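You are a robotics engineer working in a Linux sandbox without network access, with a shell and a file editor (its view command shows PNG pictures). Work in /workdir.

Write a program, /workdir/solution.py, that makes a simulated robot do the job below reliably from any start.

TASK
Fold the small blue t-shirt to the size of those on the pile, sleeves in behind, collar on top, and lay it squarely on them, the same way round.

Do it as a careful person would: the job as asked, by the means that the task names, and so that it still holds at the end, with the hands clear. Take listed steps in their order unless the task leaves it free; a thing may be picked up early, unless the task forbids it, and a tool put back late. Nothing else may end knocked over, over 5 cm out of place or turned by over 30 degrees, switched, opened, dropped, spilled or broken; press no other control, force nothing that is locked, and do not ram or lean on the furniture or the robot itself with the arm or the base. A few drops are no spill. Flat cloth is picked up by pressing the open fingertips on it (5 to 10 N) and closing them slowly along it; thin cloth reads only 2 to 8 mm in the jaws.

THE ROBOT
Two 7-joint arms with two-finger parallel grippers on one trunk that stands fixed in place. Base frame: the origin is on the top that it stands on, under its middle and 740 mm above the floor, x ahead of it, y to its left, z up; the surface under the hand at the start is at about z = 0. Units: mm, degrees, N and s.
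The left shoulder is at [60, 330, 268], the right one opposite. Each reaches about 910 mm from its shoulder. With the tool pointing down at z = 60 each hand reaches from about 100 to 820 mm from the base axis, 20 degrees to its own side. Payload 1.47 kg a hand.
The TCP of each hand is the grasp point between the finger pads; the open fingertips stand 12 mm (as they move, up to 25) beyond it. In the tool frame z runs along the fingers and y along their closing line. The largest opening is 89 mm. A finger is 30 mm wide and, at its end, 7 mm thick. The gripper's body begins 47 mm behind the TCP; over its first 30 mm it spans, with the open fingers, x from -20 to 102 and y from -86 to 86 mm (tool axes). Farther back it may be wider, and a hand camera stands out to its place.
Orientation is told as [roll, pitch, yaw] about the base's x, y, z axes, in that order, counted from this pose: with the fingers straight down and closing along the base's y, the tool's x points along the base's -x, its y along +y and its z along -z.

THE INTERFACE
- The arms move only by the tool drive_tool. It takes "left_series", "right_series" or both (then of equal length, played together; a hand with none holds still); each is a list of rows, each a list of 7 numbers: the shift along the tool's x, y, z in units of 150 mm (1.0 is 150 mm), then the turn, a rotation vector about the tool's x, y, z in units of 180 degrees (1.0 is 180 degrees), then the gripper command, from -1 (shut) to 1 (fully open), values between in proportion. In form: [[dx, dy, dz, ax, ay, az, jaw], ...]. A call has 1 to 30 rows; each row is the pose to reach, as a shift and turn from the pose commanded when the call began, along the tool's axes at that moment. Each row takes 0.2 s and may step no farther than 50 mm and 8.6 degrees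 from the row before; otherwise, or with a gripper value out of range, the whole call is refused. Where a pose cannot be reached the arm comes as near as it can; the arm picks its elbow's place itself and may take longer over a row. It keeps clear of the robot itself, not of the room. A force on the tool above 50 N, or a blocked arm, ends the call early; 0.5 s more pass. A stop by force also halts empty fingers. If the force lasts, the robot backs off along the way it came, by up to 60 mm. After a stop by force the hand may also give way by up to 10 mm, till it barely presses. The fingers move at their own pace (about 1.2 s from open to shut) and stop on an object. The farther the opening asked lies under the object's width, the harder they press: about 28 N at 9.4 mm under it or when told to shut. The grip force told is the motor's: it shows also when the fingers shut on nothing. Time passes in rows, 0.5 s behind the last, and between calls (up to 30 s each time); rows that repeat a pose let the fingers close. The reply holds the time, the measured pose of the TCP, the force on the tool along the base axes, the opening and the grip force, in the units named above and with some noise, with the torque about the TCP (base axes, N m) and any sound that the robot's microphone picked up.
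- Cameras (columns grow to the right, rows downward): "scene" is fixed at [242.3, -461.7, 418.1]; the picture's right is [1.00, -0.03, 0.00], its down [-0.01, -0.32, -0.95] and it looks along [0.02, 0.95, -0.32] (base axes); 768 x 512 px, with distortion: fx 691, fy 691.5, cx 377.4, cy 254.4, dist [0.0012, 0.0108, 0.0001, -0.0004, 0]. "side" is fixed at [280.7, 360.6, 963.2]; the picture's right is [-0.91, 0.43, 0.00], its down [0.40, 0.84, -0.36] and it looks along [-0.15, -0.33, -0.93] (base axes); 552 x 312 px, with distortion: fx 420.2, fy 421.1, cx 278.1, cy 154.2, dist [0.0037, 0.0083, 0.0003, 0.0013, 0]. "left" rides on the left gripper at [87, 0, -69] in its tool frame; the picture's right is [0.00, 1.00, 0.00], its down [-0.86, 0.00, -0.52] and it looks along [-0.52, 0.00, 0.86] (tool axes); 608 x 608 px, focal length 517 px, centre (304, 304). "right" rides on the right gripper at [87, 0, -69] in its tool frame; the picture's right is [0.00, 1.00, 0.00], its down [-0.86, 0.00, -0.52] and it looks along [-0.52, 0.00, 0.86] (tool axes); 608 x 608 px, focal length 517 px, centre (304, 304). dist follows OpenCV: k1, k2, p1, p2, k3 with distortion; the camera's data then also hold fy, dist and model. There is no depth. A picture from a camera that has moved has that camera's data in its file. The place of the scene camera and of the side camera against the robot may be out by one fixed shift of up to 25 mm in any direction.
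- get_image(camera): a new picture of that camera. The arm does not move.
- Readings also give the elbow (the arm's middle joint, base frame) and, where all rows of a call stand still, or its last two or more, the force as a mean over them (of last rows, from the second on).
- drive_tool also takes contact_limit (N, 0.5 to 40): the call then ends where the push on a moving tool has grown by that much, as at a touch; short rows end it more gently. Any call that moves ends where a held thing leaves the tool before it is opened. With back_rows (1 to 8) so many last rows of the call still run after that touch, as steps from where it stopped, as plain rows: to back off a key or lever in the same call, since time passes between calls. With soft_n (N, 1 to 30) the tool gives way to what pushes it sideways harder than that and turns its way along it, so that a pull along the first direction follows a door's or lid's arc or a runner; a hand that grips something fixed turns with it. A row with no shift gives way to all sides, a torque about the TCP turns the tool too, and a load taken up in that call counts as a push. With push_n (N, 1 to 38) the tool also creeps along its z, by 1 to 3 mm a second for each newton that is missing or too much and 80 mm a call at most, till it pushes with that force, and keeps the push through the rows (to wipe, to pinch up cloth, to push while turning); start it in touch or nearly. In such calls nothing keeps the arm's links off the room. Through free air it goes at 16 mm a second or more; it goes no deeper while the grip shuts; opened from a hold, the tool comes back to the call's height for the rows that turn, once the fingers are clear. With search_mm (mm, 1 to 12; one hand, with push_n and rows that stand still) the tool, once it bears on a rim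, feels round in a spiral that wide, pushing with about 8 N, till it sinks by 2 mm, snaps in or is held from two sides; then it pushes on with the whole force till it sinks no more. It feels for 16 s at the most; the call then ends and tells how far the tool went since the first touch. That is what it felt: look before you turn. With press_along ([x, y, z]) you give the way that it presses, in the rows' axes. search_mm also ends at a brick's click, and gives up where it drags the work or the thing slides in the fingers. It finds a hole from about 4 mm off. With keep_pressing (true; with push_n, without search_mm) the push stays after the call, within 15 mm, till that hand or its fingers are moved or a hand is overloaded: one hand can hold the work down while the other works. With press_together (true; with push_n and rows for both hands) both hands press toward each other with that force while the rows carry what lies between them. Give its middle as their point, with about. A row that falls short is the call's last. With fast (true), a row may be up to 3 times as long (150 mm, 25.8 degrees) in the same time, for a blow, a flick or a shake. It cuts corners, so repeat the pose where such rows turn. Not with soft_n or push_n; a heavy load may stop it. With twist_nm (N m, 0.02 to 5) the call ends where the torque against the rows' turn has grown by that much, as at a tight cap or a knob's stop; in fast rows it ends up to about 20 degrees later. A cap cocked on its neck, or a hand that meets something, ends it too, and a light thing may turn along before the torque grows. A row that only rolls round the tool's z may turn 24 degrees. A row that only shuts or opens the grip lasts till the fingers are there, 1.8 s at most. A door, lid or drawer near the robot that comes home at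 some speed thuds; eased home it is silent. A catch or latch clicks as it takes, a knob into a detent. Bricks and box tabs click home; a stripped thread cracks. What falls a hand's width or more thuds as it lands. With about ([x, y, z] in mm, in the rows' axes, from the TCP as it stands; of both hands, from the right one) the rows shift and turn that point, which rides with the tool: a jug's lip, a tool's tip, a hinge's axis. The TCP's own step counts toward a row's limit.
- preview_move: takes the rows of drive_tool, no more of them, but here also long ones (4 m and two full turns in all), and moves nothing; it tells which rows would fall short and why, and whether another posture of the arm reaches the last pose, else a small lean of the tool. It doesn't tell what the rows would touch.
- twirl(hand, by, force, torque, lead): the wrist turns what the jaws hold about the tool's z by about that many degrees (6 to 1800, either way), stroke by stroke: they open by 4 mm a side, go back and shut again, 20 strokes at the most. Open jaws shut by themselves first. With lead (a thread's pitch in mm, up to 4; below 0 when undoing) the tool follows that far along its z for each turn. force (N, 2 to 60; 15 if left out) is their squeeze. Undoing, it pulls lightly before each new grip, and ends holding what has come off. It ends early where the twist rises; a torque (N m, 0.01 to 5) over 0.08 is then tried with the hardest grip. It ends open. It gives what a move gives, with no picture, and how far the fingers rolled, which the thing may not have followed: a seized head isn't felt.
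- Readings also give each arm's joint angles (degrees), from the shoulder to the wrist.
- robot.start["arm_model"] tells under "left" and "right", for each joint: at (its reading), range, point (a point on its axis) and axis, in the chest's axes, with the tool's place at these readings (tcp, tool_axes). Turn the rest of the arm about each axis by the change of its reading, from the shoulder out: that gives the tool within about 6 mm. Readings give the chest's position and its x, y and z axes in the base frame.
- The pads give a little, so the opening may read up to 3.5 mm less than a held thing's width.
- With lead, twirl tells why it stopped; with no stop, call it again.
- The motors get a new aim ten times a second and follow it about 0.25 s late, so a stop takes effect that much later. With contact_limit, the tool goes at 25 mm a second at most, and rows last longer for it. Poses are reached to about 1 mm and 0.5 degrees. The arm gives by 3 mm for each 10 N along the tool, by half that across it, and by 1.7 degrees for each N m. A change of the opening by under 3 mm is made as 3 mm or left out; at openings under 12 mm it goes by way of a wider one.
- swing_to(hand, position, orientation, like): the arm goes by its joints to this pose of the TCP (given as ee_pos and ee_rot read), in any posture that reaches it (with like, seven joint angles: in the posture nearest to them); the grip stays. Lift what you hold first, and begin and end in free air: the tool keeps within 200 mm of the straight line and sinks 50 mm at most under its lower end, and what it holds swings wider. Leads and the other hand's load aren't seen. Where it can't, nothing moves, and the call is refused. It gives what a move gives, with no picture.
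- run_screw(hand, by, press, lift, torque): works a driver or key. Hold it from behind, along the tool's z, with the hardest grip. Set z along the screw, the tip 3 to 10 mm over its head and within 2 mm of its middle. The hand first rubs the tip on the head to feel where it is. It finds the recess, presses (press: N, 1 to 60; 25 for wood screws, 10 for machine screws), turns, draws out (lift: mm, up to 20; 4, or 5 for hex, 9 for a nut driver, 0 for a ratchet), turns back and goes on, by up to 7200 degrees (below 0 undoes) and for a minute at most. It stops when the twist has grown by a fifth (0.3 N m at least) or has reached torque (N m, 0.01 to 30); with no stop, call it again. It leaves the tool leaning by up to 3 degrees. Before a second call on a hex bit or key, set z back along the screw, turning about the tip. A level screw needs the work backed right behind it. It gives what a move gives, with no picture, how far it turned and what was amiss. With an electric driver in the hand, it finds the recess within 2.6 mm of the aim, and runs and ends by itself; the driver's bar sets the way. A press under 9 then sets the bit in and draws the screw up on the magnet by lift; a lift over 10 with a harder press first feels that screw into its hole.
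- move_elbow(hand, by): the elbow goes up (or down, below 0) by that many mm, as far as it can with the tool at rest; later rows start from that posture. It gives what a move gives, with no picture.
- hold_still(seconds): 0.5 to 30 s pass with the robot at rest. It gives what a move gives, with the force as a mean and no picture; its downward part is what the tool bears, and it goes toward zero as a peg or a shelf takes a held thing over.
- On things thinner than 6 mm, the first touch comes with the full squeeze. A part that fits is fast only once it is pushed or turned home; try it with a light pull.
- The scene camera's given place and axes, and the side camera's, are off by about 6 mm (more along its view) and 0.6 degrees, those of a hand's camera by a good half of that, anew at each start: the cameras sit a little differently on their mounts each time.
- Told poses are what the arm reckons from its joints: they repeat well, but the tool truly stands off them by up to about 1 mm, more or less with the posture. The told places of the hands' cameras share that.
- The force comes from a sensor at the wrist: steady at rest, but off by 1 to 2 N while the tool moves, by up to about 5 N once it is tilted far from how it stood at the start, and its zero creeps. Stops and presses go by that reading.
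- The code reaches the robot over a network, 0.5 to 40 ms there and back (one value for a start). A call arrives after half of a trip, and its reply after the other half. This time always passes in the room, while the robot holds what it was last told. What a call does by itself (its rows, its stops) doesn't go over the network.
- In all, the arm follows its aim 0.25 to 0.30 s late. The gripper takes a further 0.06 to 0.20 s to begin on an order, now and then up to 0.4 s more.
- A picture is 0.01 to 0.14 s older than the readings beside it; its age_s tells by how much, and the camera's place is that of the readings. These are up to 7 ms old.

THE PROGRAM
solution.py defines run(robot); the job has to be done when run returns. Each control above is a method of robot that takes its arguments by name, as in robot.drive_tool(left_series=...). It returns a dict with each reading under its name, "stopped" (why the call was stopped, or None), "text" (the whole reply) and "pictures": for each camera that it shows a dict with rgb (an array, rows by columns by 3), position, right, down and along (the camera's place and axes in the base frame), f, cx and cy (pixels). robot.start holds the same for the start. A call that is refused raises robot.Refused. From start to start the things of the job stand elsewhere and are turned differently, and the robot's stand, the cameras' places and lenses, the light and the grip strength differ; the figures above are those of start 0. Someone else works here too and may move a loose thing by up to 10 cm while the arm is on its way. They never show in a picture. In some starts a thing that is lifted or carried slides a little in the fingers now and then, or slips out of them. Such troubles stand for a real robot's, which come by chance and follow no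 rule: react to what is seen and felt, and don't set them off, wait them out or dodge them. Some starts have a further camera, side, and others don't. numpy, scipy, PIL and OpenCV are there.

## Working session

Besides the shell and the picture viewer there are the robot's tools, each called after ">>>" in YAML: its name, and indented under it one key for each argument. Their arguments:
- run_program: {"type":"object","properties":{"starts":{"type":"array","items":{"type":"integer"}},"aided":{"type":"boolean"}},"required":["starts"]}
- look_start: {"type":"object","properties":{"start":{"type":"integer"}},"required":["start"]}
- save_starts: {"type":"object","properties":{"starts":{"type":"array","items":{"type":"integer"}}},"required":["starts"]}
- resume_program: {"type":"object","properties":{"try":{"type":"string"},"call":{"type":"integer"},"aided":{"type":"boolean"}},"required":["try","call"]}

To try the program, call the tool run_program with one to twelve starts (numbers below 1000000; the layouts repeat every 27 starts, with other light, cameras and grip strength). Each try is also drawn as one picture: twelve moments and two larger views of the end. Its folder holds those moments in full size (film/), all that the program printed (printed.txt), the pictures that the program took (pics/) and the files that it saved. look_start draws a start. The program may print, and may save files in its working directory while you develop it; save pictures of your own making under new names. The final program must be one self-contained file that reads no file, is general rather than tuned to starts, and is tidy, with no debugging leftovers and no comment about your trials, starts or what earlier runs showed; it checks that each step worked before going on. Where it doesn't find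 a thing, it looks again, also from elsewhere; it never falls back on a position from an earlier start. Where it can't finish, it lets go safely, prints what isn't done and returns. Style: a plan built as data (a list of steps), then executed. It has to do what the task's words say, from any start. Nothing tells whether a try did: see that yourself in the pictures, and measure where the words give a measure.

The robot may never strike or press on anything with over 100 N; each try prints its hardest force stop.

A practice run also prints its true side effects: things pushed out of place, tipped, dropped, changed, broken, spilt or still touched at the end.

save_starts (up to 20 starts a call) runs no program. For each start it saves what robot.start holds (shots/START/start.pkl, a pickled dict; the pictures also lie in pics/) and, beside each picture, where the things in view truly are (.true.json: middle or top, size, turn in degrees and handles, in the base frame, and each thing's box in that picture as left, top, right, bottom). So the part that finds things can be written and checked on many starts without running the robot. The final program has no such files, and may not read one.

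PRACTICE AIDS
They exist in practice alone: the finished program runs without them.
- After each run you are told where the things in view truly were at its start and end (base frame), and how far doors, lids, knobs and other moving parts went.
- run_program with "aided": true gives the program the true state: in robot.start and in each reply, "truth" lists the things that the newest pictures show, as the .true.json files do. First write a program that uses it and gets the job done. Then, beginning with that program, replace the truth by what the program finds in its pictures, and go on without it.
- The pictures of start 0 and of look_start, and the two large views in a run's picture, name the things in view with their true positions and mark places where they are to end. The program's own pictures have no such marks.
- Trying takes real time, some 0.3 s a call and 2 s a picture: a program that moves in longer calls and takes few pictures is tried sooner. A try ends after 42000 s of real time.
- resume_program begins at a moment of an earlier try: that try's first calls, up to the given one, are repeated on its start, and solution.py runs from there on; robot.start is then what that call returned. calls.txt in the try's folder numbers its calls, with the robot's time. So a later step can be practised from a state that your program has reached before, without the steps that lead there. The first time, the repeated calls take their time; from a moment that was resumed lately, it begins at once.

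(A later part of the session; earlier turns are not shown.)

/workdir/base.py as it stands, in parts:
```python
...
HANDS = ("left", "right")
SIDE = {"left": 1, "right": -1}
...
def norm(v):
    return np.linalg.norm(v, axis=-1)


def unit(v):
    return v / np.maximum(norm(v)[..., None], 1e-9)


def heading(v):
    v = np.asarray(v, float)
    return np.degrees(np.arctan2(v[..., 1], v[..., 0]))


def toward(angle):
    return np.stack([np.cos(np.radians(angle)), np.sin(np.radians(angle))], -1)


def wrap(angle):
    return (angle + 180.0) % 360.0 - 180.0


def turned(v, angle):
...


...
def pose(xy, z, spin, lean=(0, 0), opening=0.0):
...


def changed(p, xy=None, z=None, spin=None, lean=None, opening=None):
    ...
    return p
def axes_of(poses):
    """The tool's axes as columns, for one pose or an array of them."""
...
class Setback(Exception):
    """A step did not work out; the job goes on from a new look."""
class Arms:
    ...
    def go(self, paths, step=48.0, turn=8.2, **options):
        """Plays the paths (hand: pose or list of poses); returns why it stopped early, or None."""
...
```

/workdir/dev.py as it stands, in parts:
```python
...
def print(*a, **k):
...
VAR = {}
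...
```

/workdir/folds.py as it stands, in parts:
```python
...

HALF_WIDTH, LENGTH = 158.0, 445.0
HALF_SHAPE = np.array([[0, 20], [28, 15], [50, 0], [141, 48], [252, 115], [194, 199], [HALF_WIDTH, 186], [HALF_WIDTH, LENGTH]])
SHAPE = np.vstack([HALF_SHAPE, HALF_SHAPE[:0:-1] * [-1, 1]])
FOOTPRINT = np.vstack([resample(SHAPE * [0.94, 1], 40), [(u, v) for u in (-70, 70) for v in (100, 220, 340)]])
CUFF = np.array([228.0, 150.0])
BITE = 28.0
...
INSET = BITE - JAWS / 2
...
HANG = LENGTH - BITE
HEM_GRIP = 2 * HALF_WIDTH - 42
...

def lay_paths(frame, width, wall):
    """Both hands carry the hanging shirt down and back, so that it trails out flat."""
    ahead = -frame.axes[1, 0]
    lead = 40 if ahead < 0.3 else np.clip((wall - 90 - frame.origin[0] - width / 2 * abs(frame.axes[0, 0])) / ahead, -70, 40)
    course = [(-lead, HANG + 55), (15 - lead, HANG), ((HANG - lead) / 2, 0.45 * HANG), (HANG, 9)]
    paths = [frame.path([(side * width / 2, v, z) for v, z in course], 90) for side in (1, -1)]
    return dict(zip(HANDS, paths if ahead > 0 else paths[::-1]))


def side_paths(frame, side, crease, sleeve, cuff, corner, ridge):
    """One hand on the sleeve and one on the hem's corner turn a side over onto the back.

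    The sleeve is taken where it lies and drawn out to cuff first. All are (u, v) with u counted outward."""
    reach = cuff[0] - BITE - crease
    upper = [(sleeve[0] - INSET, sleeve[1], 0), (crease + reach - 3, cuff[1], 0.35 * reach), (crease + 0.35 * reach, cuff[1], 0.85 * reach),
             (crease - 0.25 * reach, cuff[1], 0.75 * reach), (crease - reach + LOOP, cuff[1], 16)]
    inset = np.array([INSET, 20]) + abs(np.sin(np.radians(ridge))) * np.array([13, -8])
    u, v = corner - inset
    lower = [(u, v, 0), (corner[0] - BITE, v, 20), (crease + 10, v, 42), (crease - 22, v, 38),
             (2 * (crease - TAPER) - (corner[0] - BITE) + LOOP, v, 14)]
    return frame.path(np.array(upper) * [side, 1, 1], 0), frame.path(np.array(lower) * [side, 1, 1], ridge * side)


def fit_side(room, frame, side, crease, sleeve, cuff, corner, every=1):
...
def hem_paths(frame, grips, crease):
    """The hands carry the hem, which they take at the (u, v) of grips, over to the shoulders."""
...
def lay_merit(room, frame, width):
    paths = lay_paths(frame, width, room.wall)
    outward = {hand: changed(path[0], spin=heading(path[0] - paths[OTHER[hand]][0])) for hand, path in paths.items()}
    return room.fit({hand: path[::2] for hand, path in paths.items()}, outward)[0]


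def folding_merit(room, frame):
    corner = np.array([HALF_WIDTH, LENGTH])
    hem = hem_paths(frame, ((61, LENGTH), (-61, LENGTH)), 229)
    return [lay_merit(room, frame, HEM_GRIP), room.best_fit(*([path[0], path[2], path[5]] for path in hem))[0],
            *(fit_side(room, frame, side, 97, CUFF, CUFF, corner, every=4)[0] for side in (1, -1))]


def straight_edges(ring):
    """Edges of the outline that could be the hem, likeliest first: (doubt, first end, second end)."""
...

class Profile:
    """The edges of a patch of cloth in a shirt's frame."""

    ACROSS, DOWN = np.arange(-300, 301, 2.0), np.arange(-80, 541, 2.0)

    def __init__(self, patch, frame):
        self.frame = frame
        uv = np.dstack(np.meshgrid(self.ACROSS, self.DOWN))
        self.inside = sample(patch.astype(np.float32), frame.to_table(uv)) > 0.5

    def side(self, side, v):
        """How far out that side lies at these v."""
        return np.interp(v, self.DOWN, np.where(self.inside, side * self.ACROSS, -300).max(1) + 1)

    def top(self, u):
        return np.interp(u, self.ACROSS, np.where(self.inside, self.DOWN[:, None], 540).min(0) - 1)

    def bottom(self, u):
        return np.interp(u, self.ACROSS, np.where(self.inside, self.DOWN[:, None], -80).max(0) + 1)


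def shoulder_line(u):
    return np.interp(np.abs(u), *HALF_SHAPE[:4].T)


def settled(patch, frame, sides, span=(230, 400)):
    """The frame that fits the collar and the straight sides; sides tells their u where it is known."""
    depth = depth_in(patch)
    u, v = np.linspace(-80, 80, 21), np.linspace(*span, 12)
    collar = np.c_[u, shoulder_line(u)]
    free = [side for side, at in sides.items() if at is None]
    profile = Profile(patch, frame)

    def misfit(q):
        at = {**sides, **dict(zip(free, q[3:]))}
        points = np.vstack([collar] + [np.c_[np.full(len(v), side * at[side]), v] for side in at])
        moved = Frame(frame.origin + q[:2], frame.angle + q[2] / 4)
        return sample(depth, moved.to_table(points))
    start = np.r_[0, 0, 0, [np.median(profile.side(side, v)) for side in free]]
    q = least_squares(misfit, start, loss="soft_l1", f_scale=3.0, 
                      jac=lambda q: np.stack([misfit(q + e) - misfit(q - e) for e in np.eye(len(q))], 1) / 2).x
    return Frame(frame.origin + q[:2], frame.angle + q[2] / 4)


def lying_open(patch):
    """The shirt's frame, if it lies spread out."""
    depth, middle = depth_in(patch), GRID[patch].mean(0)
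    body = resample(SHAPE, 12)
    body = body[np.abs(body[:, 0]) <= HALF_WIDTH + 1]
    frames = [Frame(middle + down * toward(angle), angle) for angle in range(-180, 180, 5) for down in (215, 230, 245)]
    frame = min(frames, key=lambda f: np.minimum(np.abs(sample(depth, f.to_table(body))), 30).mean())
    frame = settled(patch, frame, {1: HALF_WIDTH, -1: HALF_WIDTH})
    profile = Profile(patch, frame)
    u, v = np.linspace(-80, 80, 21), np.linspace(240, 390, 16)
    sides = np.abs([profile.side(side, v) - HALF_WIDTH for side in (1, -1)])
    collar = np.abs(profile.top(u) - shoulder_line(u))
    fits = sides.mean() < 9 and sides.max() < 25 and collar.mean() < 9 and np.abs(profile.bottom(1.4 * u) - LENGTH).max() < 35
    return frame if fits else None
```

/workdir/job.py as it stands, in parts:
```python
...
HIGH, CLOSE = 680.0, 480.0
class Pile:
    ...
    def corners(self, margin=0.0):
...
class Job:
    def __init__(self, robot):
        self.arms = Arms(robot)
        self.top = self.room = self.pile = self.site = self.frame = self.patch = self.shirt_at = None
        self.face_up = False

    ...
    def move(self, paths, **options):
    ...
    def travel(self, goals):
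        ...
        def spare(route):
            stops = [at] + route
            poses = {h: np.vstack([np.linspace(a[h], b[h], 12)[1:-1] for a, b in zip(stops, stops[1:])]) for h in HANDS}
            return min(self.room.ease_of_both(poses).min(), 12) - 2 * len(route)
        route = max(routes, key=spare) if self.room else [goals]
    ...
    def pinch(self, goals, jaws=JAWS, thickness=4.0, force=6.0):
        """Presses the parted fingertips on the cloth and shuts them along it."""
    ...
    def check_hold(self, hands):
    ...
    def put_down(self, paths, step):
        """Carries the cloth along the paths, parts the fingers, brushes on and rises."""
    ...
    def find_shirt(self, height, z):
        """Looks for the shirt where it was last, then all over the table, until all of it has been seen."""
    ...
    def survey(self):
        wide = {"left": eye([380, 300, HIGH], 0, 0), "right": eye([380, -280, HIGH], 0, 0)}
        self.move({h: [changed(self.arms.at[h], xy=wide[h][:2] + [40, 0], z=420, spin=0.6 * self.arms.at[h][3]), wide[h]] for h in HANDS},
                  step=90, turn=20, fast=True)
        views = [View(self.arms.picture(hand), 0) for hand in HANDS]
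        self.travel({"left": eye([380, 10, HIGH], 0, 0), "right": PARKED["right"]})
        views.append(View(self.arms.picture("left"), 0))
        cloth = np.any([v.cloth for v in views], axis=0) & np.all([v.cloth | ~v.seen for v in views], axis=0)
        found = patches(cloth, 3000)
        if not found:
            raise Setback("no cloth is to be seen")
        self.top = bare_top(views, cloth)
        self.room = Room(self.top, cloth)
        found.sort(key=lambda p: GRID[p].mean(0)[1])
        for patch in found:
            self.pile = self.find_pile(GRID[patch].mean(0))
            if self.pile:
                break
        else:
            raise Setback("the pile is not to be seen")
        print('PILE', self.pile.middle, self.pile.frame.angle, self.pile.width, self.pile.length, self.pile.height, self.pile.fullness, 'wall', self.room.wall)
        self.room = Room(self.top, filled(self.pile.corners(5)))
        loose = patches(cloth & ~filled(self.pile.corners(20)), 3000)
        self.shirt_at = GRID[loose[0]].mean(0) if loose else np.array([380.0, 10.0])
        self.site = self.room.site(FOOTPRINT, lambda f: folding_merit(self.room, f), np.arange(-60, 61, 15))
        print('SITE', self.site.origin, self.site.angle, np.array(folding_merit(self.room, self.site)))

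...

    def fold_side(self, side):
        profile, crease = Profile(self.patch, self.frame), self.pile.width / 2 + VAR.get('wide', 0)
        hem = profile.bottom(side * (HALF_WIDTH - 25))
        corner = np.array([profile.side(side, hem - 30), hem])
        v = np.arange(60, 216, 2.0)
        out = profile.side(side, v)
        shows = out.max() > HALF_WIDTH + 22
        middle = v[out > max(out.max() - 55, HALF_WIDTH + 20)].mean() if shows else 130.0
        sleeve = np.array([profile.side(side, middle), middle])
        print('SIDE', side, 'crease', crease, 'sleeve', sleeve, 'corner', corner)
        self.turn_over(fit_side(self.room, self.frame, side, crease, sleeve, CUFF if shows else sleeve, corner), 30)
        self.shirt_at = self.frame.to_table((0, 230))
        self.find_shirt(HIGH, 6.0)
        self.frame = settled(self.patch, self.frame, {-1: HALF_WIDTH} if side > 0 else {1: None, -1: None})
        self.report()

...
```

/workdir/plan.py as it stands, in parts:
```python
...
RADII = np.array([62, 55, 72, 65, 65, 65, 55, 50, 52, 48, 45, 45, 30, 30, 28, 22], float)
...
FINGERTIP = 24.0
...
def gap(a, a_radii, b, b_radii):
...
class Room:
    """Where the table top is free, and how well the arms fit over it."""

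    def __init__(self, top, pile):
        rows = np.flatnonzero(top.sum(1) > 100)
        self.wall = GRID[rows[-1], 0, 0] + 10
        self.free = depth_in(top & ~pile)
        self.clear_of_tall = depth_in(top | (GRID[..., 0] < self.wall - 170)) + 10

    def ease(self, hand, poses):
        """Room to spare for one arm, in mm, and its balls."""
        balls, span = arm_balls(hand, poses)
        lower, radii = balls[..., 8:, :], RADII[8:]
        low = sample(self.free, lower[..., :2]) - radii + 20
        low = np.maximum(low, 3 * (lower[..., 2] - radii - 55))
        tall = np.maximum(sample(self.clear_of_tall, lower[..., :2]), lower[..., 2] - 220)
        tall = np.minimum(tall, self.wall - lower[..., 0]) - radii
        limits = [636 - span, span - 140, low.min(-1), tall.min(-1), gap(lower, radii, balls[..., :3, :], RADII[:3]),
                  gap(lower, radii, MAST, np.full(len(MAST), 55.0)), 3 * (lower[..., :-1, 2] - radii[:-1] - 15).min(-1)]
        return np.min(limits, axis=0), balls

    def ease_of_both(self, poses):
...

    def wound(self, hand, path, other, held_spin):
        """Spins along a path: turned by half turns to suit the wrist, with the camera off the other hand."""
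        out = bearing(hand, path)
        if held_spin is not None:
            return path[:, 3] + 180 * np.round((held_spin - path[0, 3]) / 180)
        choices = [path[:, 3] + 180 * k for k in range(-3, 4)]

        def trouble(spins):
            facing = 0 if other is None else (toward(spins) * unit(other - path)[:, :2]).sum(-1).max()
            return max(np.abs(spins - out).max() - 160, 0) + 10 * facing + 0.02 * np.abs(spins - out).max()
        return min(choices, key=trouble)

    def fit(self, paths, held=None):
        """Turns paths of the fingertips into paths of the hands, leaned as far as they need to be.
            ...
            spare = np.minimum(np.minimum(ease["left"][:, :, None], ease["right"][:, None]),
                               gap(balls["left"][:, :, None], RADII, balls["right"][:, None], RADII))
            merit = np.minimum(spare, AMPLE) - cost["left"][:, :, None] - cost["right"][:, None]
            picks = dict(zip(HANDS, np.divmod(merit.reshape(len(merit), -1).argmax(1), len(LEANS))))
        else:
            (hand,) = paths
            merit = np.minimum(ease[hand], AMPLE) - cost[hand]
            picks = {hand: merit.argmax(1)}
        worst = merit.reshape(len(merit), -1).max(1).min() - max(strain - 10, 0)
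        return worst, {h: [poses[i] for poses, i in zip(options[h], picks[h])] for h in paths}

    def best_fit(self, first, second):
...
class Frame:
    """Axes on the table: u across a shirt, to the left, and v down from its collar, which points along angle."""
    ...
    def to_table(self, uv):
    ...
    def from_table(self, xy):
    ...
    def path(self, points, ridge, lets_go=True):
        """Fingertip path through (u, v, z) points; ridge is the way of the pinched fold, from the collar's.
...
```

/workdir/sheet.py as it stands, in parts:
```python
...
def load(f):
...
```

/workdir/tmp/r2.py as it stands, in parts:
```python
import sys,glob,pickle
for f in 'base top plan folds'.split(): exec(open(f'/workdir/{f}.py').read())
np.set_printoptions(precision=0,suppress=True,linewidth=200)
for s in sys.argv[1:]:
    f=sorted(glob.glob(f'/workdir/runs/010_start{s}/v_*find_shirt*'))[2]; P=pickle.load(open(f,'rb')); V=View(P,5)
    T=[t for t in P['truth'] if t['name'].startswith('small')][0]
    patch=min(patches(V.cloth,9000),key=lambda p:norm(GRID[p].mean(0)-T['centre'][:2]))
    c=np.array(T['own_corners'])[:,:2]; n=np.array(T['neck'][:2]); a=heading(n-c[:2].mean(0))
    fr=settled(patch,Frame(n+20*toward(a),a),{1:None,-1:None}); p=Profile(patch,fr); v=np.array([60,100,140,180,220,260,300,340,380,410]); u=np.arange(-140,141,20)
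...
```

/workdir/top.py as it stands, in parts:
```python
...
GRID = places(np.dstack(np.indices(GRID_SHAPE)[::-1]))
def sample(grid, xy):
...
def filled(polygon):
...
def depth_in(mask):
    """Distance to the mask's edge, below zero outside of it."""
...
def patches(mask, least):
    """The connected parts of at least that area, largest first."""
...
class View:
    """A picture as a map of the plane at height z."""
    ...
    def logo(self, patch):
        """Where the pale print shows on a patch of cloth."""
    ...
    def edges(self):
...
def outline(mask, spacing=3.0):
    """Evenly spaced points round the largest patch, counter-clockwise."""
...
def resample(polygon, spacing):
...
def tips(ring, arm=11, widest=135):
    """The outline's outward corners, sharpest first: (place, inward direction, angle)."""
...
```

View /workdir/tmp/s.png

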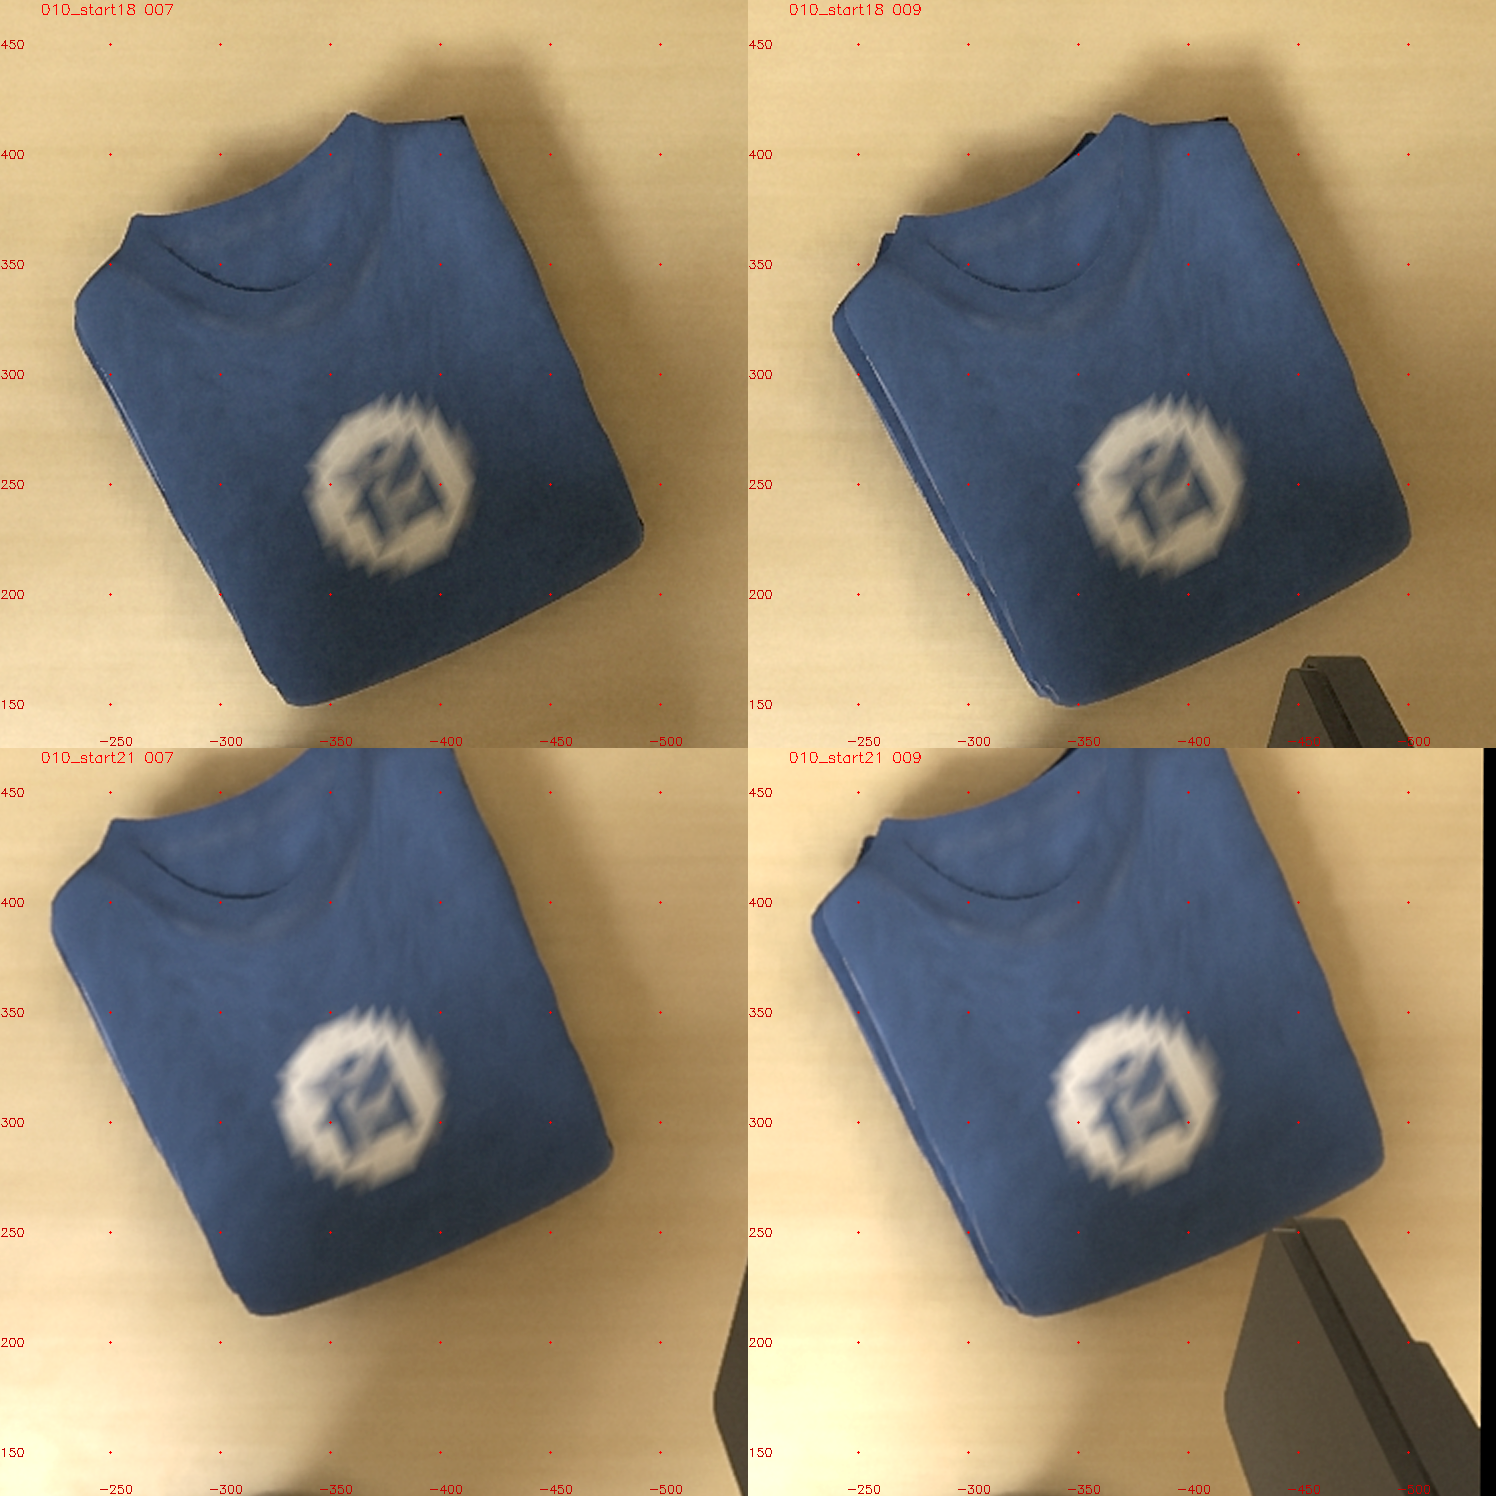

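```bash
cd /workdir && sed -n '/^STATE 82824/,/CRASH/p' runs/010_start15/log.txt | cut -c1-210 | grep -v "^TIPS"; echo; grep -B4 -A1 "106 N" runs/010_start0/log.txt | cut -c1-210 | head -8; grep -E "^#(1[2-9]|2[1-8]) " runs/010_start24/log.txt | cut -c1-170; cat tmp/p1.py | head -30
```

```text
STATE 82824 up None
#21 [752s t=36.5] travel n=12 l:[286 68 575.6] [-0 31 180] F[-0.1, 0.0, -0.2] o89.0 g0.0 r:[119 170 151.9] [0 -7 136] F[-0.2, 0.2, -0.1] o49.6 g0.1
    NOTE right hand out of reach, approached as far as the arm can: row 7 (row 7: the arm would meet the other arm; short by 29.0 mm and 2.0 degrees)
      T [374 -93 6] [404 139 2] [292 223 1] [140 -74 4] [125 153 17] 0.56 44.0 q [1 -37 33 92 3 94 34] [56 10 26 121 2 46 124]
#22 [778s t=41.9] pinch n=14 l:[350 -82 40.8] [0 7 130] F[-0.1, 0.0, 0.2] o49.9 g0.0 r:[111 194 41.2] [-0 -7 134] F[-0.3, 0.0, -0.1] o49.6 g0.0
      T [374 -93 6] [404 139 2] [292 223 1] [140 -74 4] [125 154 18] 0.56 44.0 q [164 -66 -100 121 -80 65 53] [62 26 22 120 -7 31 133]
#23 [996s t=48.3] pinch n=5 l:[353 -84 29.2] [-0 8 130] F[0.7, 1.1, 6.2] o4.5 g7.0 r:[109 197 28.9] [-0 -8 133] F[-0.9, -0.7, 5.5] o4.8 g27.9
      T [376 -110 19] [407 129 2] [274 247 1] [152 -68 17] [130 169 19] 0.55 41.0 q [165 -66 -102 121 -82 64 54] [63 28 20 120 -8 29 134]
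#24 [1207s t=53.8] lay_out n=21 l:[371 264 490.7] [-0 0 -84] F[0.1, 0.0, -0.1] o4.5 g6.8 r:[410 -111 489.7] [-0 -0 -84] F[-0.4, 0.3, -0.4] o4.5 g27.6
      T [363 297 476] [376 180 212] [366 -112 308] [435 44 246] [418 -80 466] 0.2 485.0 q [88 -38 -40 92 -26 116 139] [61 -5 -26 77 -2 107 -62]
#25 [1307s t=56.5] lay_out n=8 l:[366 308 490.6] [-0 0 -84] F[0.2, -1.5, 0.1] o4.5 g5.9 r:[414 -155 489.5] [-0 -0 -84] F[-0.2, 1.8, -0.5] o4.5 g28.1
    STOP stopped in row 6 (left hand): the force on the tool changed by as much as was asked; the commanded pose now lies on the row's line, as far along as th
      T [359 342 476] [374 166 235] [389 -142 304] [399 60 295] [423 -126 466] 0.16 485.0 q [85 -42 -39 93 -28 119 136] [59 -9 -28 81 -4 107 -66]
WIDTH 376.1301360931124 458.2422667018636
LAY 7.75
#26 [1490s t=61.4] put_down n=20 l:[197 359 45.7] [-32 29 -97] F[0.0, -0.9, 0.7] o4.5 g5.8 r:[203 -89 34.5] [0 0 -88] F[0.1, 1.1, 1.2] o4.5 g27.6
      T [189 394 53] [397 248 2] [334 -85 6] [364 133 8] [218 -60 20] 0.5 54.0 q [93 -42 -85 162 -51 87 153] [69 -11 -11 168 -5 23 -29]
#27 [1551s t=63.4] put_down n=8 l:[177 366 43.3] [-38 10 -92] F[-0.1, 0.2, 0.3] o30.4 g0.0 r:[178 -90 33.0] [0 0 -88] F[-0.1, -0.1, -0.2] o29.4 g0.0
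    STOP stopped in row 6 (left hand): the arm was blocked (arm near the robot's body); the commanded pose is now the measured one
      T [162 387 7] [395 248 2] [334 -86 6] [364 131 7] [216 -62 19] 0.56 32.0 q [74 -52 -86 162 -50 88 137] [70 -13 -8 170 -5 23 -25]
CRASH Traceback (most recent call last):

      T [484 -51 482] [450 192 296] [468 467 465] [512 140 211] [479 369 300] 0.16 498.0 q [19 -1 -34 74 -1 107 76] [41 4 -8 71 3 92 -59]
WIDTH 433.26701087105056 477.0210967858238
LAY -14.692619442939758
#35 [2087s t=78.8] put_down n=17 l:[243 434 56.0] [-8 8 -88] F[0.2, -0.5, 0.0] o4.9 g27.9 r:[260 -16 78.4] [30 -25 -95] F[0.2, 2.1, -1.9] o3.5 g28.2
    STOP stopped in row 17 (right hand): the force on the tool passed its limit at 106 N (the readings are from after the stop); the commanded pose is now the 
      T [262 -33 78] [381 191 2] [239 453 33] [506 147 13] [403 377 2] 0.54 78.0 q [1 -32 -29 174 -37 46 98] [61 10 14 135 -41 62 13]
--
    self.move({h: [changed(p, opening=0) for p in path[:-1]] for h, path in paths.items()}, step=step)
#12 [42s t=14.6] travel n=5 l:[312 171 132.9] [-0 0 -76] F[-0.4, 0.3, 0.0] o50.0 g0.1 r:[385 -43 134.5] [0 0 121] F[0.4, -0.1, 0.3] o49.6 g0.2
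#13 [78s t=16.5] pinch n=3 l:[312 171 38.9] [0 0 -76] F[0.2, 0.0, 0.4] o50.0 g0.0 r:[385 -43 39.7] [0 -0 122] F[0.3, -0.3, 0.4] o49.6 g0.0
#14 [238s t=20.1] pinch n=5 l:[314 170 27.0] [0 -0 -76] F[-0.1, 0.7, 7.2] o4.4 g27.7 r:[386 -42 27.4] [0 -0 122] F[-0.6, 0.0, 6.4] o6.8 g16.3
#15 [413s t=23.7] lay_out n=11 l:[461 188 490.3] [-0 -0 -81] F[0.1, 0.3, -0.1] o4.4 g27.9 r:[485 -39 491.8] [-13 2 98] F[0.1, -0.1, -0.1] o6.8 g15.4
#16 [505s t=25.6] lay_out n=16 l:[457 212 490.1] [-0 -0 -81] F[0.2, -1.4, -0.1] o4.4 g27.6 r:[488 -63 491.4] [-13 2 98] F[-0.3, 1.4, -0.1] o6.8 g16.1
#17 [766s t=31.3] put_down n=20 l:[210 168 37.9] [2 13 -81] F[0.1, -1.0, 0.9] o4.0 g28.0 r:[252 -94 33.6] [-0 -0 98] F[0.2, 0.9, 0.5] o6.4 g14.7
#18 [849s t=33.9] put_down n=5 l:[174 164 146.9] [2 13 -82] F[-0.3, 0.2, 0.1] o30.0 g0.0 r:[216 -100 142.7] [-0 -0 98] F[0.2, 0.2, 0.1] o29.6 g0.0
#19 [855s t=35.5] travel n=5 l:[372 66 575.7] [-0 30 180] F[-0.1, -0.2, -0.2] o88.8 g0.0 r:[311 -330 479.5] [-0 0 180] F[0.0, -0.2, 0.2] o88.8 g0.1
#21 [863s t=38.0] travel n=5 l:[521 167 133.9] [-0 0 -98] F[0.2, -0.2, 0.2] o42.4 g0.0 r:[485 -86 135.7] [-0 -0 82] F[0.1, -0.3, 0.0] o41.6 g0.1
#22 [873s t=39.2] pinch n=3 l:[521 167 35.5] [-0 0 -98] F[0.1, 0.1, 0.0] o42.4 g0.0 r:[485 -86 36.3] [-0 -0 82] F[0.1, -0.1, 0.4] o41.6 g0.1
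#23 [956s t=41.9] pinch n=5 l:[522 166 27.3] [-0 -0 -98] F[-0.9, -0.2, 5.5] o3.2 g27.9 r:[486 -85 26.6] [0 -0 82] F[-1.3, -0.7, 6.0] o2.4 g28.2
#24 [1033s t=44.7] lay_out n=11 l:[455 200 487.5] [-0 0 -82] F[-0.1, -0.2, -0.9] o3.2 g27.8 r:[488 -50 490.6] [-13 2 98] F[0.5, 0.1, -0.6] o2.4 g27.9
#25 [1069s t=46.1] lay_out n=4 l:[453 211 489.5] [0 0 -82] F[0.3, -1.4, -0.1] o3.2 g28.0 r:[490 -63 491.3] [-13 2 98] F[-0.2, 1.2, -0.2] o2.4 g28.2
#26 [1244s t=51.5] put_down n=20 l:[212 165 35.7] [2 13 -81] F[0.1, -0.5, 0.7] o2.8 g27.5 r:[253 -97 31.8] [0 0 99] F[0.1, 0.7, 0.2] o2.4 g27.7
#27 [1297s t=53.7] put_down n=5 l:[177 160 145.2] [2 12 -81] F[0.1, -0.1, 0.5] o30.0 g0.1 r:[217 -102 142.2] [-0 0 99] F[0.3, 0.1, 0.3] o30.4 g0.1
#28 [1311s t=55.4] travel n=5 l:[373 65 575.3] [0 31 -180] F[-0.7, -0.3, -0.5] o88.8 g0.1 r:[312 -330 479.3] [0 0 -180] F[0.2, 0.1, 0.0] o88.4 g0.0
import sys,glob,pickle,time,json
exec(''.join(open('/workdir/'+f).read() for f in('base.py','top.py','plan.py','folds.py')))
np.set_printoptions(precision=0,suppress=True)
YB=dict(zip([0,1,2,3,4,5,6,7,8,9,10,11,12,13,14,15,16,17,18,19,20,21,22,23,24,25,26],[660,460,310,510,310,760,610,610,510,660,310,710,460,610,610,510,660,410,510,460,610,410,510,660,510,310,610]))
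WALL={0:660,1:710,6:710,12:710,19:710,15:560}
def rect(c,l,w,a): return np.array(c)+np.array([turned([sx*l/2,sy*w/2],a) for sx,sy in((1,1),(1,-1),(-1,-1),(-1,1))])
def truth_room(s):
    T=json.load(open(f'/workdir/shots/{s}/pics/000_scene.true.json'))['things']
    for c in('left','right','side'):
        try: T+=json.load(open(f'/workdir/shots/{s}/pics/000_{c}.true.json'))['things']
        except: pass
    p=max((t for t in T if t['name'].startswith('folded')),key=lambda t:t['centre'][2]); yaw=[v for k,v in p.items() if 'yaw' in k or 'turn' in k][0]
    w=WALL.get(s,760); yb=YB[s]; X,Y=GRID[...,0],GRID[...,1]
    top=(X<w-12)&(X>0)&(Y<yb+110)&(Y>yb-1260)&~filled(rect((w-306,yb),260,210,0))&~filled(rect((w-61,yb+10),110,170,0))
    for b,r in(((60,330),72),((60,-330),72),((0,0),70)): top&=norm(GRID-b)>r
    pile=filled(rect(p['centre'][:2],239,199,yaw+90))
    return Room(top,pile),Frame(np.array(p['centre'][:2])+114*toward(yaw+90),yaw+90),T[0]
if __name__=='__main__':
    FOOT=np.vstack([resample(SHAPE*[0.94,1],40),[(u,v) for u in(-70,70) for v in(100,220,340)]])
    for s in (0,5,7,9,11,13,15,16,23,26,2,8):
        room,pile,_=truth_room(s); t=time.time()
        f=room.site(FOOT,lambda f:folding_merit(room,f),np.arange(-90,91,15))
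        print(s,f.origin,round(f.angle),'hem',f.to_table((0,445)),'foot',round(sample(room.free,f.to_table(FOOT)).min()),np.array(folding_merit(room,f)),round(time.time()-t,1))
```

```bash
cd /workdir && python - <<'EOF'
import re
f=open('folds.py').read()
f=f.replace('''HALF_WIDTH, LENGTH = 158.0, 445.0
HALF_SHAPE = np.array([[0, 20], [28, 15], [50, 0], [141, 48], [252, 115], [194, 199], [HALF_WIDTH, 186], [HALF_WIDTH, LENGTH]])''','''HALF_WIDTH, LENGTH = 155.0, 440.0
HALF_SHAPE = np.array([[0, 12], [22, 9], [41, 0], [58, 16], [145, 57], [245, 110], [194, 199], [HALF_WIDTH, 186], [HALF_WIDTH, LENGTH]])''')
f=f.replace("CUFF = np.array([228.0, 150.0])","CUFF = np.array([222.0, 150.0])")
f=f.replace("HALF_SHAPE[:4].T","HALF_SHAPE[:5].T")
a=f.index('def lay_paths'); b=f.index('def side_paths')
f=f[:a]+'''def lay_paths(frame, width):
    """Both hands carry the hanging shirt down and back, so that it trails out flat."""
    course = [(-35, HANG + 55), (-22, HANG + 8), (205, 0.46 * HANG), (HANG - 12, 9)]
    paths = [frame.path([(side * width / 2, v, z) for v, z in course], 90) for side in (1, -1)]
    return dict(zip(HANDS, paths if abs(wrap(frame.angle)) < 90 else paths[::-1]))


'''+f[b:]
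f=f.replace("lay_paths(frame, width, room.wall)","lay_paths(frame, width)")
f=f.replace("hem_paths(frame, ((61, LENGTH), (-61, LENGTH)), 229)","hem_paths(frame, ((58, LENGTH), (-58, LENGTH)), 215)").replace("fit_side(room, frame, side, 97,","fit_side(room, frame, side, 90,")
f=f.replace('''class Profile:''','''def end_corners(ring, way):
    """The two corners at that end of the outline, counter-clockwise."""
    def merit(pair):
        (a, _, a_angle), (b, _, b_angle) = pair
        return (a + b) @ way / 2 - 0.5 * abs((b - a) @ turned(way, 90) - 2 * HALF_WIDTH + 15) - 0.15 * (a_angle + b_angle)
    first, second = max(permutations(tips(ring, widest=150), 2), key=merit)
    return first[0], second[0]


class Profile:''')
a=f.index('def lying_open')
f=f[:a]+'''def lying_open(patch):
    """The frame that suits the patch best, and how far the patch is from a shirt spread out in it (1 is just fit to fold)."""
    depth, middle = depth_in(patch), GRID[patch].mean(0)
    body = resample(SHAPE, 12)
    body = body[np.abs(body[:, 0]) <= HALF_WIDTH + 1]
    frames = [Frame(middle + down * toward(angle), angle) for angle in range(-180, 180, 5) for down in (215, 230, 245)]
    frame = min(frames, key=lambda f: np.minimum(np.abs(sample(depth, f.to_table(body))), 30).mean())
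    frame = settled(patch, frame, {1: HALF_WIDTH, -1: HALF_WIDTH})
    profile = Profile(patch, frame)
    u, v = np.linspace(-80, 80, 21), np.linspace(240, 390, 16)
    sides = np.abs([profile.side(side, v) - HALF_WIDTH for side in (1, -1)])
    collar = np.abs(profile.top(u) - shoulder_line(u))
    hem = np.abs(profile.bottom(1.4 * u) - LENGTH)
    return frame, max(sides.mean() / 9, sides.max() / 25, collar.mean() / 9, hem.max() / 25)
'''
f=f.replace("f_scale=3.0, \n","f_scale=3.0,\n")
open('folds.py','w').write(f)

p=open('plan.py').read()
p=p.replace('''    def __init__(self, top, pile):
        rows = np.flatnonzero(top.sum(1) > 100)
        self.wall = GRID[rows[-1], 0, 0] + 10
        self.free = depth_in(top & ~pile)
''','''    def __init__(self, top, pile, pile_height):
        rows = np.flatnonzero(top.sum(1) > 100)
        self.wall = GRID[rows[-1], 0, 0] + 10
        self.free = depth_in(top & ~pile)
        self.off_pile, self.pile_height = -depth_in(pile), pile_height
''')
p=p.replace('''        limits = [636 - span, span - 140, low.min(-1), tall.min(-1), gap(lower, radii, balls[..., :3, :], RADII[:3]),
''','''        pile = np.maximum(sample(self.off_pile, lower[..., :2]), lower[..., 2] - self.pile_height) - radii
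        limits = [636 - span, span - 140, low.min(-1), tall.min(-1), pile.min(-1), gap(lower, radii, balls[..., :3, :], RADII[:3]),
''')
p=p.replace('''    def wound(self''','''    def ease_along(self, paths):
        """The least room to spare on the way through these poses."""
        poses = {h: np.vstack([np.linspace(a, b, 8) for a, b in zip(path, path[1:])]) for h, path in paths.items()}
        return (self.ease_of_both(poses) if len(poses) == 2 else self.ease(*next(iter(poses.items())))[0]).min()

    def wound(self''')
p=p.replace('''        worst = merit.reshape(len(merit), -1).max(1).min() - max(strain - 10, 0)
        return worst, {h: [poses[i] for poses, i in zip(options[h], picks[h])] for h in paths}
''','''        fitted = {h: [poses[i] for poses, i in zip(options[h], picks[h])] for h in paths}
        worst = min(merit.reshape(len(merit), -1).max(1).min(), self.ease_along(fitted) + 8)
        crossing = max(r[1] - l[1] for l, r in zip(paths["left"], paths["right"])) if len(paths) == 2 else 0
        return worst - max(strain - 10, 0) - 0.2 * max(crossing - 100, 0), fitted
''')
open('plan.py','w').write(p)

j=open('job.py').read()
j=j.replace("self.room = Room(self.top, cloth)","self.room = Room(self.top, cloth, 70.0)").replace("Room(self.top, filled(self.pile.corners(5)))","Room(self.top, filled(self.pile.corners(5)), self.pile.height + 5)")
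j=j.replace('''            stops = [at] + route
            poses = {h: np.vstack([np.linspace(a[h], b[h], 12)[1:-1] for a, b in zip(stops, stops[1:])]) for h in HANDS}
''','''            stops = [at] + route
            poses = {h: np.vstack([np.linspace(a[h], b[h], 16)[1:-1] for a, b in zip(stops, stops[1:])]) for h in HANDS}
''')
j=j.replace("self.top = self.room = self.pile = self.site = self.frame = self.patch = self.shirt_at = None\n","self.top = self.room = self.pile = self.frame = self.patch = self.shirt_at = None\n        self.sites = {}\n")
a=j.index("        self.site = self.room.site(FOOTPRINT"); b=j.index("    def fold_side")
j=j[:a]+'''
    def site(self, angle):
        """Where to spread the shirt with its collar pointing about that way."""
        if angle not in self.sites:
            self.sites[angle] = self.room.site(FOOTPRINT, lambda f: folding_merit(self.room, f), angle + np.arange(-60, 61, 15))
            print('SITE', self.sites[angle].origin, self.sites[angle].angle, np.array(folding_merit(self.room, self.sites[angle])))
        return self.sites[angle]

    def spread(self):
        """Lifts the shirt by two ends and lays it out, until it lies flat and face down where it can be folded."""
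        laid = None
        for lays in range(VAR.get('lays', 3) + 1):
            self.find_shirt(CLOSE if self.patch is None else HIGH, 5.0)
            self.frame, misfit = lying_open(self.patch)
            profile = Profile(self.patch, self.frame)
            sleeves = min(profile.side(side, np.arange(50, 216, 2.0)).max() for side in (1, -1)) - HALF_WIDTH
            print('STATE', self.patch.sum() * 4, 'up' if self.face_up else 'no logo', self.frame.origin, round(self.frame.angle), 'misfit', round(misfit, 2), 'sleeves', sleeves)
            if misfit < 1 and not self.face_up and (sleeves > 22 or lays > 2) and min(folding_merit(self.room, self.frame)) > -15:
                return
            if lays == VAR.get('lays', 3):
                break
            ring = outline(self.patch)
            hems = [(a, b) for _, a, b in straight_edges(ring) if laid is None or laid.from_table((a + b) / 2)[1] < HANG - 90]
            if misfit < 4:
                laid = self.lay_out_by_hem(*end_corners(ring, self.frame.axes[1]), face_known=True)
            elif hems:
                laid = self.lay_out_by_hem(*hems[0], face_known=self.face_up)
            elif laid and lays % 4:
                laid = self.lay_out_by_hem(*end_corners(ring, -laid.axes[1]), face_known=self.face_up)
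            else:
                laid = self.lay_out_by_tips(ring)
        raise Setback("the shirt does not lie flat")

    def lay_out_by_tips(self, ring):
        """Takes two tips that lie well apart."""
        def merit(pair):
            return -abs(norm(pair[0][0] - pair[1][0]) - 320) - 0.3 * (pair[0][2] + pair[1][2])
        for pair in sorted(combinations(tips(ring, widest=160), 2), key=merit, reverse=True):
            grips = [pose(place + 20 * inward, 0, heading(inward)) for place, inward, _ in pair]
            spare, paths, _ = max(self.lifts(grips, self.site(0)), key=lambda lift: lift[0])
            if spare > -10:
                print('TIPS', pair[0][0], pair[1][0], spare)
                self.pinch({h: path[0] for h, path in paths.items()}, jaws=50, thickness=8)
                return self.lay_out(paths, self.site(0), 400)
        raise Setback("no two ends of the shirt are within reach")

    def lay_out_by_hem(self, first, second, face_known):
        """Takes the hem by its corners and, as far as the face is known, lays the shirt face down."""
        along, depth = unit(second - first), depth_in(self.patch)
        inward = turned(along, 90)
        grips = []
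        for corner, way in ((first, along), (second, -along)):
            for offset in range(21, 50, 4):
                line = corner + offset * way + np.arange(-25, 40)[:, None] * inward
                edge = line[np.argmax(sample(depth, line) > 0)]
                if sample(depth, edge + BITE * inward) > 12:
                    break
            grips.append(pose(edge + INSET * inward, 0, heading(way)))
        choices = []
        for angle in (0, 180):
            if not choices or max(choice[0] for choice in choices) < -10:
                site = self.site(angle)
                for spare, paths, swing in self.lifts(grips, site):
                    turns_over = turned(inward, swing) @ site.axes[1] > 0
                    wrong_face = face_known and turns_over != self.face_up
                    choices.append((min(spare, lay_merit(self.room, site, HEM_GRIP)) - 40 * wrong_face, spare, paths, site))
        _, spare, paths, site = max(choices, key=lambda choice: choice[0])
        print('HEM', first, second, round(site.angle), spare)
        if spare < -20:
            return self.lay_out_by_tips(outline(self.patch))
        self.pinch({h: path[0] for h, path in paths.items()})
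        return self.lay_out(paths, site, 2 * HALF_WIDTH + 10)

    def lifts(self, grips, site):
        """The two ways to lift two grips to hang over the site, each turned to face the other: (room to spare, paths, swing)."""
        for left, right in (grips, grips[::-1]):
            line, width = heading(left - right), norm((left - right)[:2])
            swing = wrap(site.angle + 90 - line) if abs(wrap(site.angle)) < 90 else wrap(site.angle - 90 - line)
            middle, above = (left + right)[:2] / 2, site.to_table((0, 170))
            paths = {}
            for hand, grip in zip(HANDS, (left, right)):
                facing = wrap(line + 90 + 90 * SIDE[hand] - grip[3])
                paths[hand] = [pose(middle + t * (above - middle) + SIDE[hand] * width / 2 * toward(line + t * swing), z,
                                    grip[3] + t * (swing + facing)) for t, z in ((0, 0), (0.15, 120), (0.6, 290), (1, HANG + 50))]
            yield *self.room.fit(paths), swing

    def lay_out(self, lift, site, widest):
        """Lifts the pinched shirt, draws it taut and lays it on the site."""
        self.move({hand: path[1:] for hand, path in lift.items()})
        self.check_hold(HANDS)
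        at = self.arms.at
        line = at["left"][:2] - at["right"][:2]
        slack = max(widest - norm(line), 10) / 2
        taut = self.arms.go({h: changed(at[h], xy=at[h][:2] + SIDE[h] * slack * unit(line)) for h in HANDS}, step=10, contact_limit=2.0)
        self.check_hold(HANDS)
        tip = {h: at[h][:3] + FINGERTIP * axes_of(at[h])[:, 2] for h in HANDS}
        width = norm(tip["left"] - tip["right"]) - (VAR.get('relax', 8) if taut else 0)
        spare, paths = self.room.fit(lay_paths(site, width), at)
        while spare < 0 and width > HEM_GRIP + 10:
            width -= 20
            spare, paths = self.room.fit(lay_paths(site, width), at)
        print('LAY', round(norm(line)), round(width), spare)
        self.put_down(paths, 48)
        self.shirt_at = site.to_table((0, 235))
        return site

'''+j[b:]
open('job.py','w').write(j)
EOF
cat > tmp/r3.py <<'EOF'
import sys,glob,pickle,re
for f in 'base top plan folds'.split(): exec(open(f'/workdir/{f}.py').read())
np.set_printoptions(precision=0,suppress=True,linewidth=200)
for s in sys.argv[1:]:
  L=open(f'/workdir/runs/010_start{s}/log.txt').read(); a=float(re.search(r'SITE \[.*?\] (\S+)',L)[1])
  for k,f in enumerate(sorted(glob.glob(f'/workdir/runs/010_start{s}/v_*find_shirt*'))):
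    if k==0: continue
    P=pickle.load(open(f,'rb')); V=View(P,5)
    T=[t for t in P['truth'] if t['name'].startswith('small')][0]
    patch=min(patches(V.cloth,9000),key=lambda p:norm(GRID[p].mean(0)-T['centre'][:2]))
    c=np.array(T['own_corners'])[:2,:2]; fr,m=lying_open(patch); ring=outline(patch)
    e=end_corners(ring,toward(a) if k==1 else fr.axes[1]); wr=(V.edges()&(depth_in(patch)>14)&~(depth_in(V.logo(patch))>-8)).sum()*4
    print(s,k,'misfit',round(m,2),round(fr.angle),'corner err',np.array([norm(c-x).min() for x in e]),'len',round(norm(e[0]-e[1])),'wrinkles',wr,[round(h[0],1) for h in straight_edges(ring)])
EOF
python tmp/r3.py 24 12 18 21 22 3 8 2 9 15 0 5
```

```text
24 1 misfit 18.16 97 corner err [3. 8.] len 297 wrinkles 9780 [np.float64(2.0)]
24 2 misfit 0.4 11 corner err [11.  5.] len 299 wrinkles 10448 [np.float64(1.3)]
12 1 misfit 18.16 88 corner err [ 2. 38.] len 278 wrinkles 15364 []
12 2 misfit 18.16 93 corner err [ 34. 198.] len 310 wrinkles 4272 [np.float64(4.0)]
12 3 misfit 18.16 96 corner err [  4. 197.] len 277 wrinkles 3104 [np.float64(2.8)]
18 1 misfit 18.16 162 corner err [10.  7.] len 294 wrinkles 10392 [np.float64(2.3), np.float64(5.2)]
18 2 misfit 0.44 3 corner err [7. 8.] len 297 wrinkles 3504 [np.float64(1.4)]
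21 1 misfit 18.16 149 corner err [7. 6.] len 287 wrinkles 12108 [np.float64(3.0), np.float64(4.6)]
21 2 misfit 0.84 -7 corner err [5. 5.] len 295 wrinkles 7400 [np.float64(1.2)]
22 1 misfit 18.16 -176 corner err [4. 7.] len 289 wrinkles 13196 [np.float64(3.5), np.float64(4.4)]
22 2 misfit 0.36 16 corner err [9. 6.] len 309 wrinkles 4832 [np.float64(1.4)]
3 1 misfit 18.16 98 corner err [10. 15.] len 296 wrinkles 11004 [np.float64(2.6)]
3 2 misfit 0.54 12 corner err [23. 12.] len 294 wrinkles 11724 [np.float64(2.2)]
8 1 misfit 18.16 96 corner err [1. 8.] len 268 wrinkles 12012 [np.float64(4.9)]
2 1 misfit 18.16 103 corner err [10.  4.] len 288 wrinkles 10796 [np.float64(3.2), np.float64(5.0)]
2 2 misfit 0.72 14 corner err [6. 5.] len 307 wrinkles 7572 [np.float64(1.6)]
9 1 misfit 18.16 147 corner err [3. 3.] len 293 wrinkles 10460 [np.float64(1.9)]
9 2 misfit 0.68 -14 corner err [8. 1.] len 303 wrinkles 9196 [np.float64(1.5)]
15 1 misfit 18.92 -104 corner err [10. 13.] len 252 wrinkles 15544 []
0 1 misfit 20.64 -102 corner err [2. 2.] len 282 wrinkles 9140 [np.float64(3.1)]
0 2 misfit 2.48 -159 corner err [385. 320.] len 215 wrinkles 14400 []
5 1 misfit 18.16 83 corner err [4. 6.] len 293 wrinkles 9984 [np.float64(2.9)]
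5 2 misfit 6.08 -13 corner err [10.  2.] len 309 wrinkles 11944 [np.float64(2.2)]<string>:36: RuntimeWarning: overflow encountered in multiply
```

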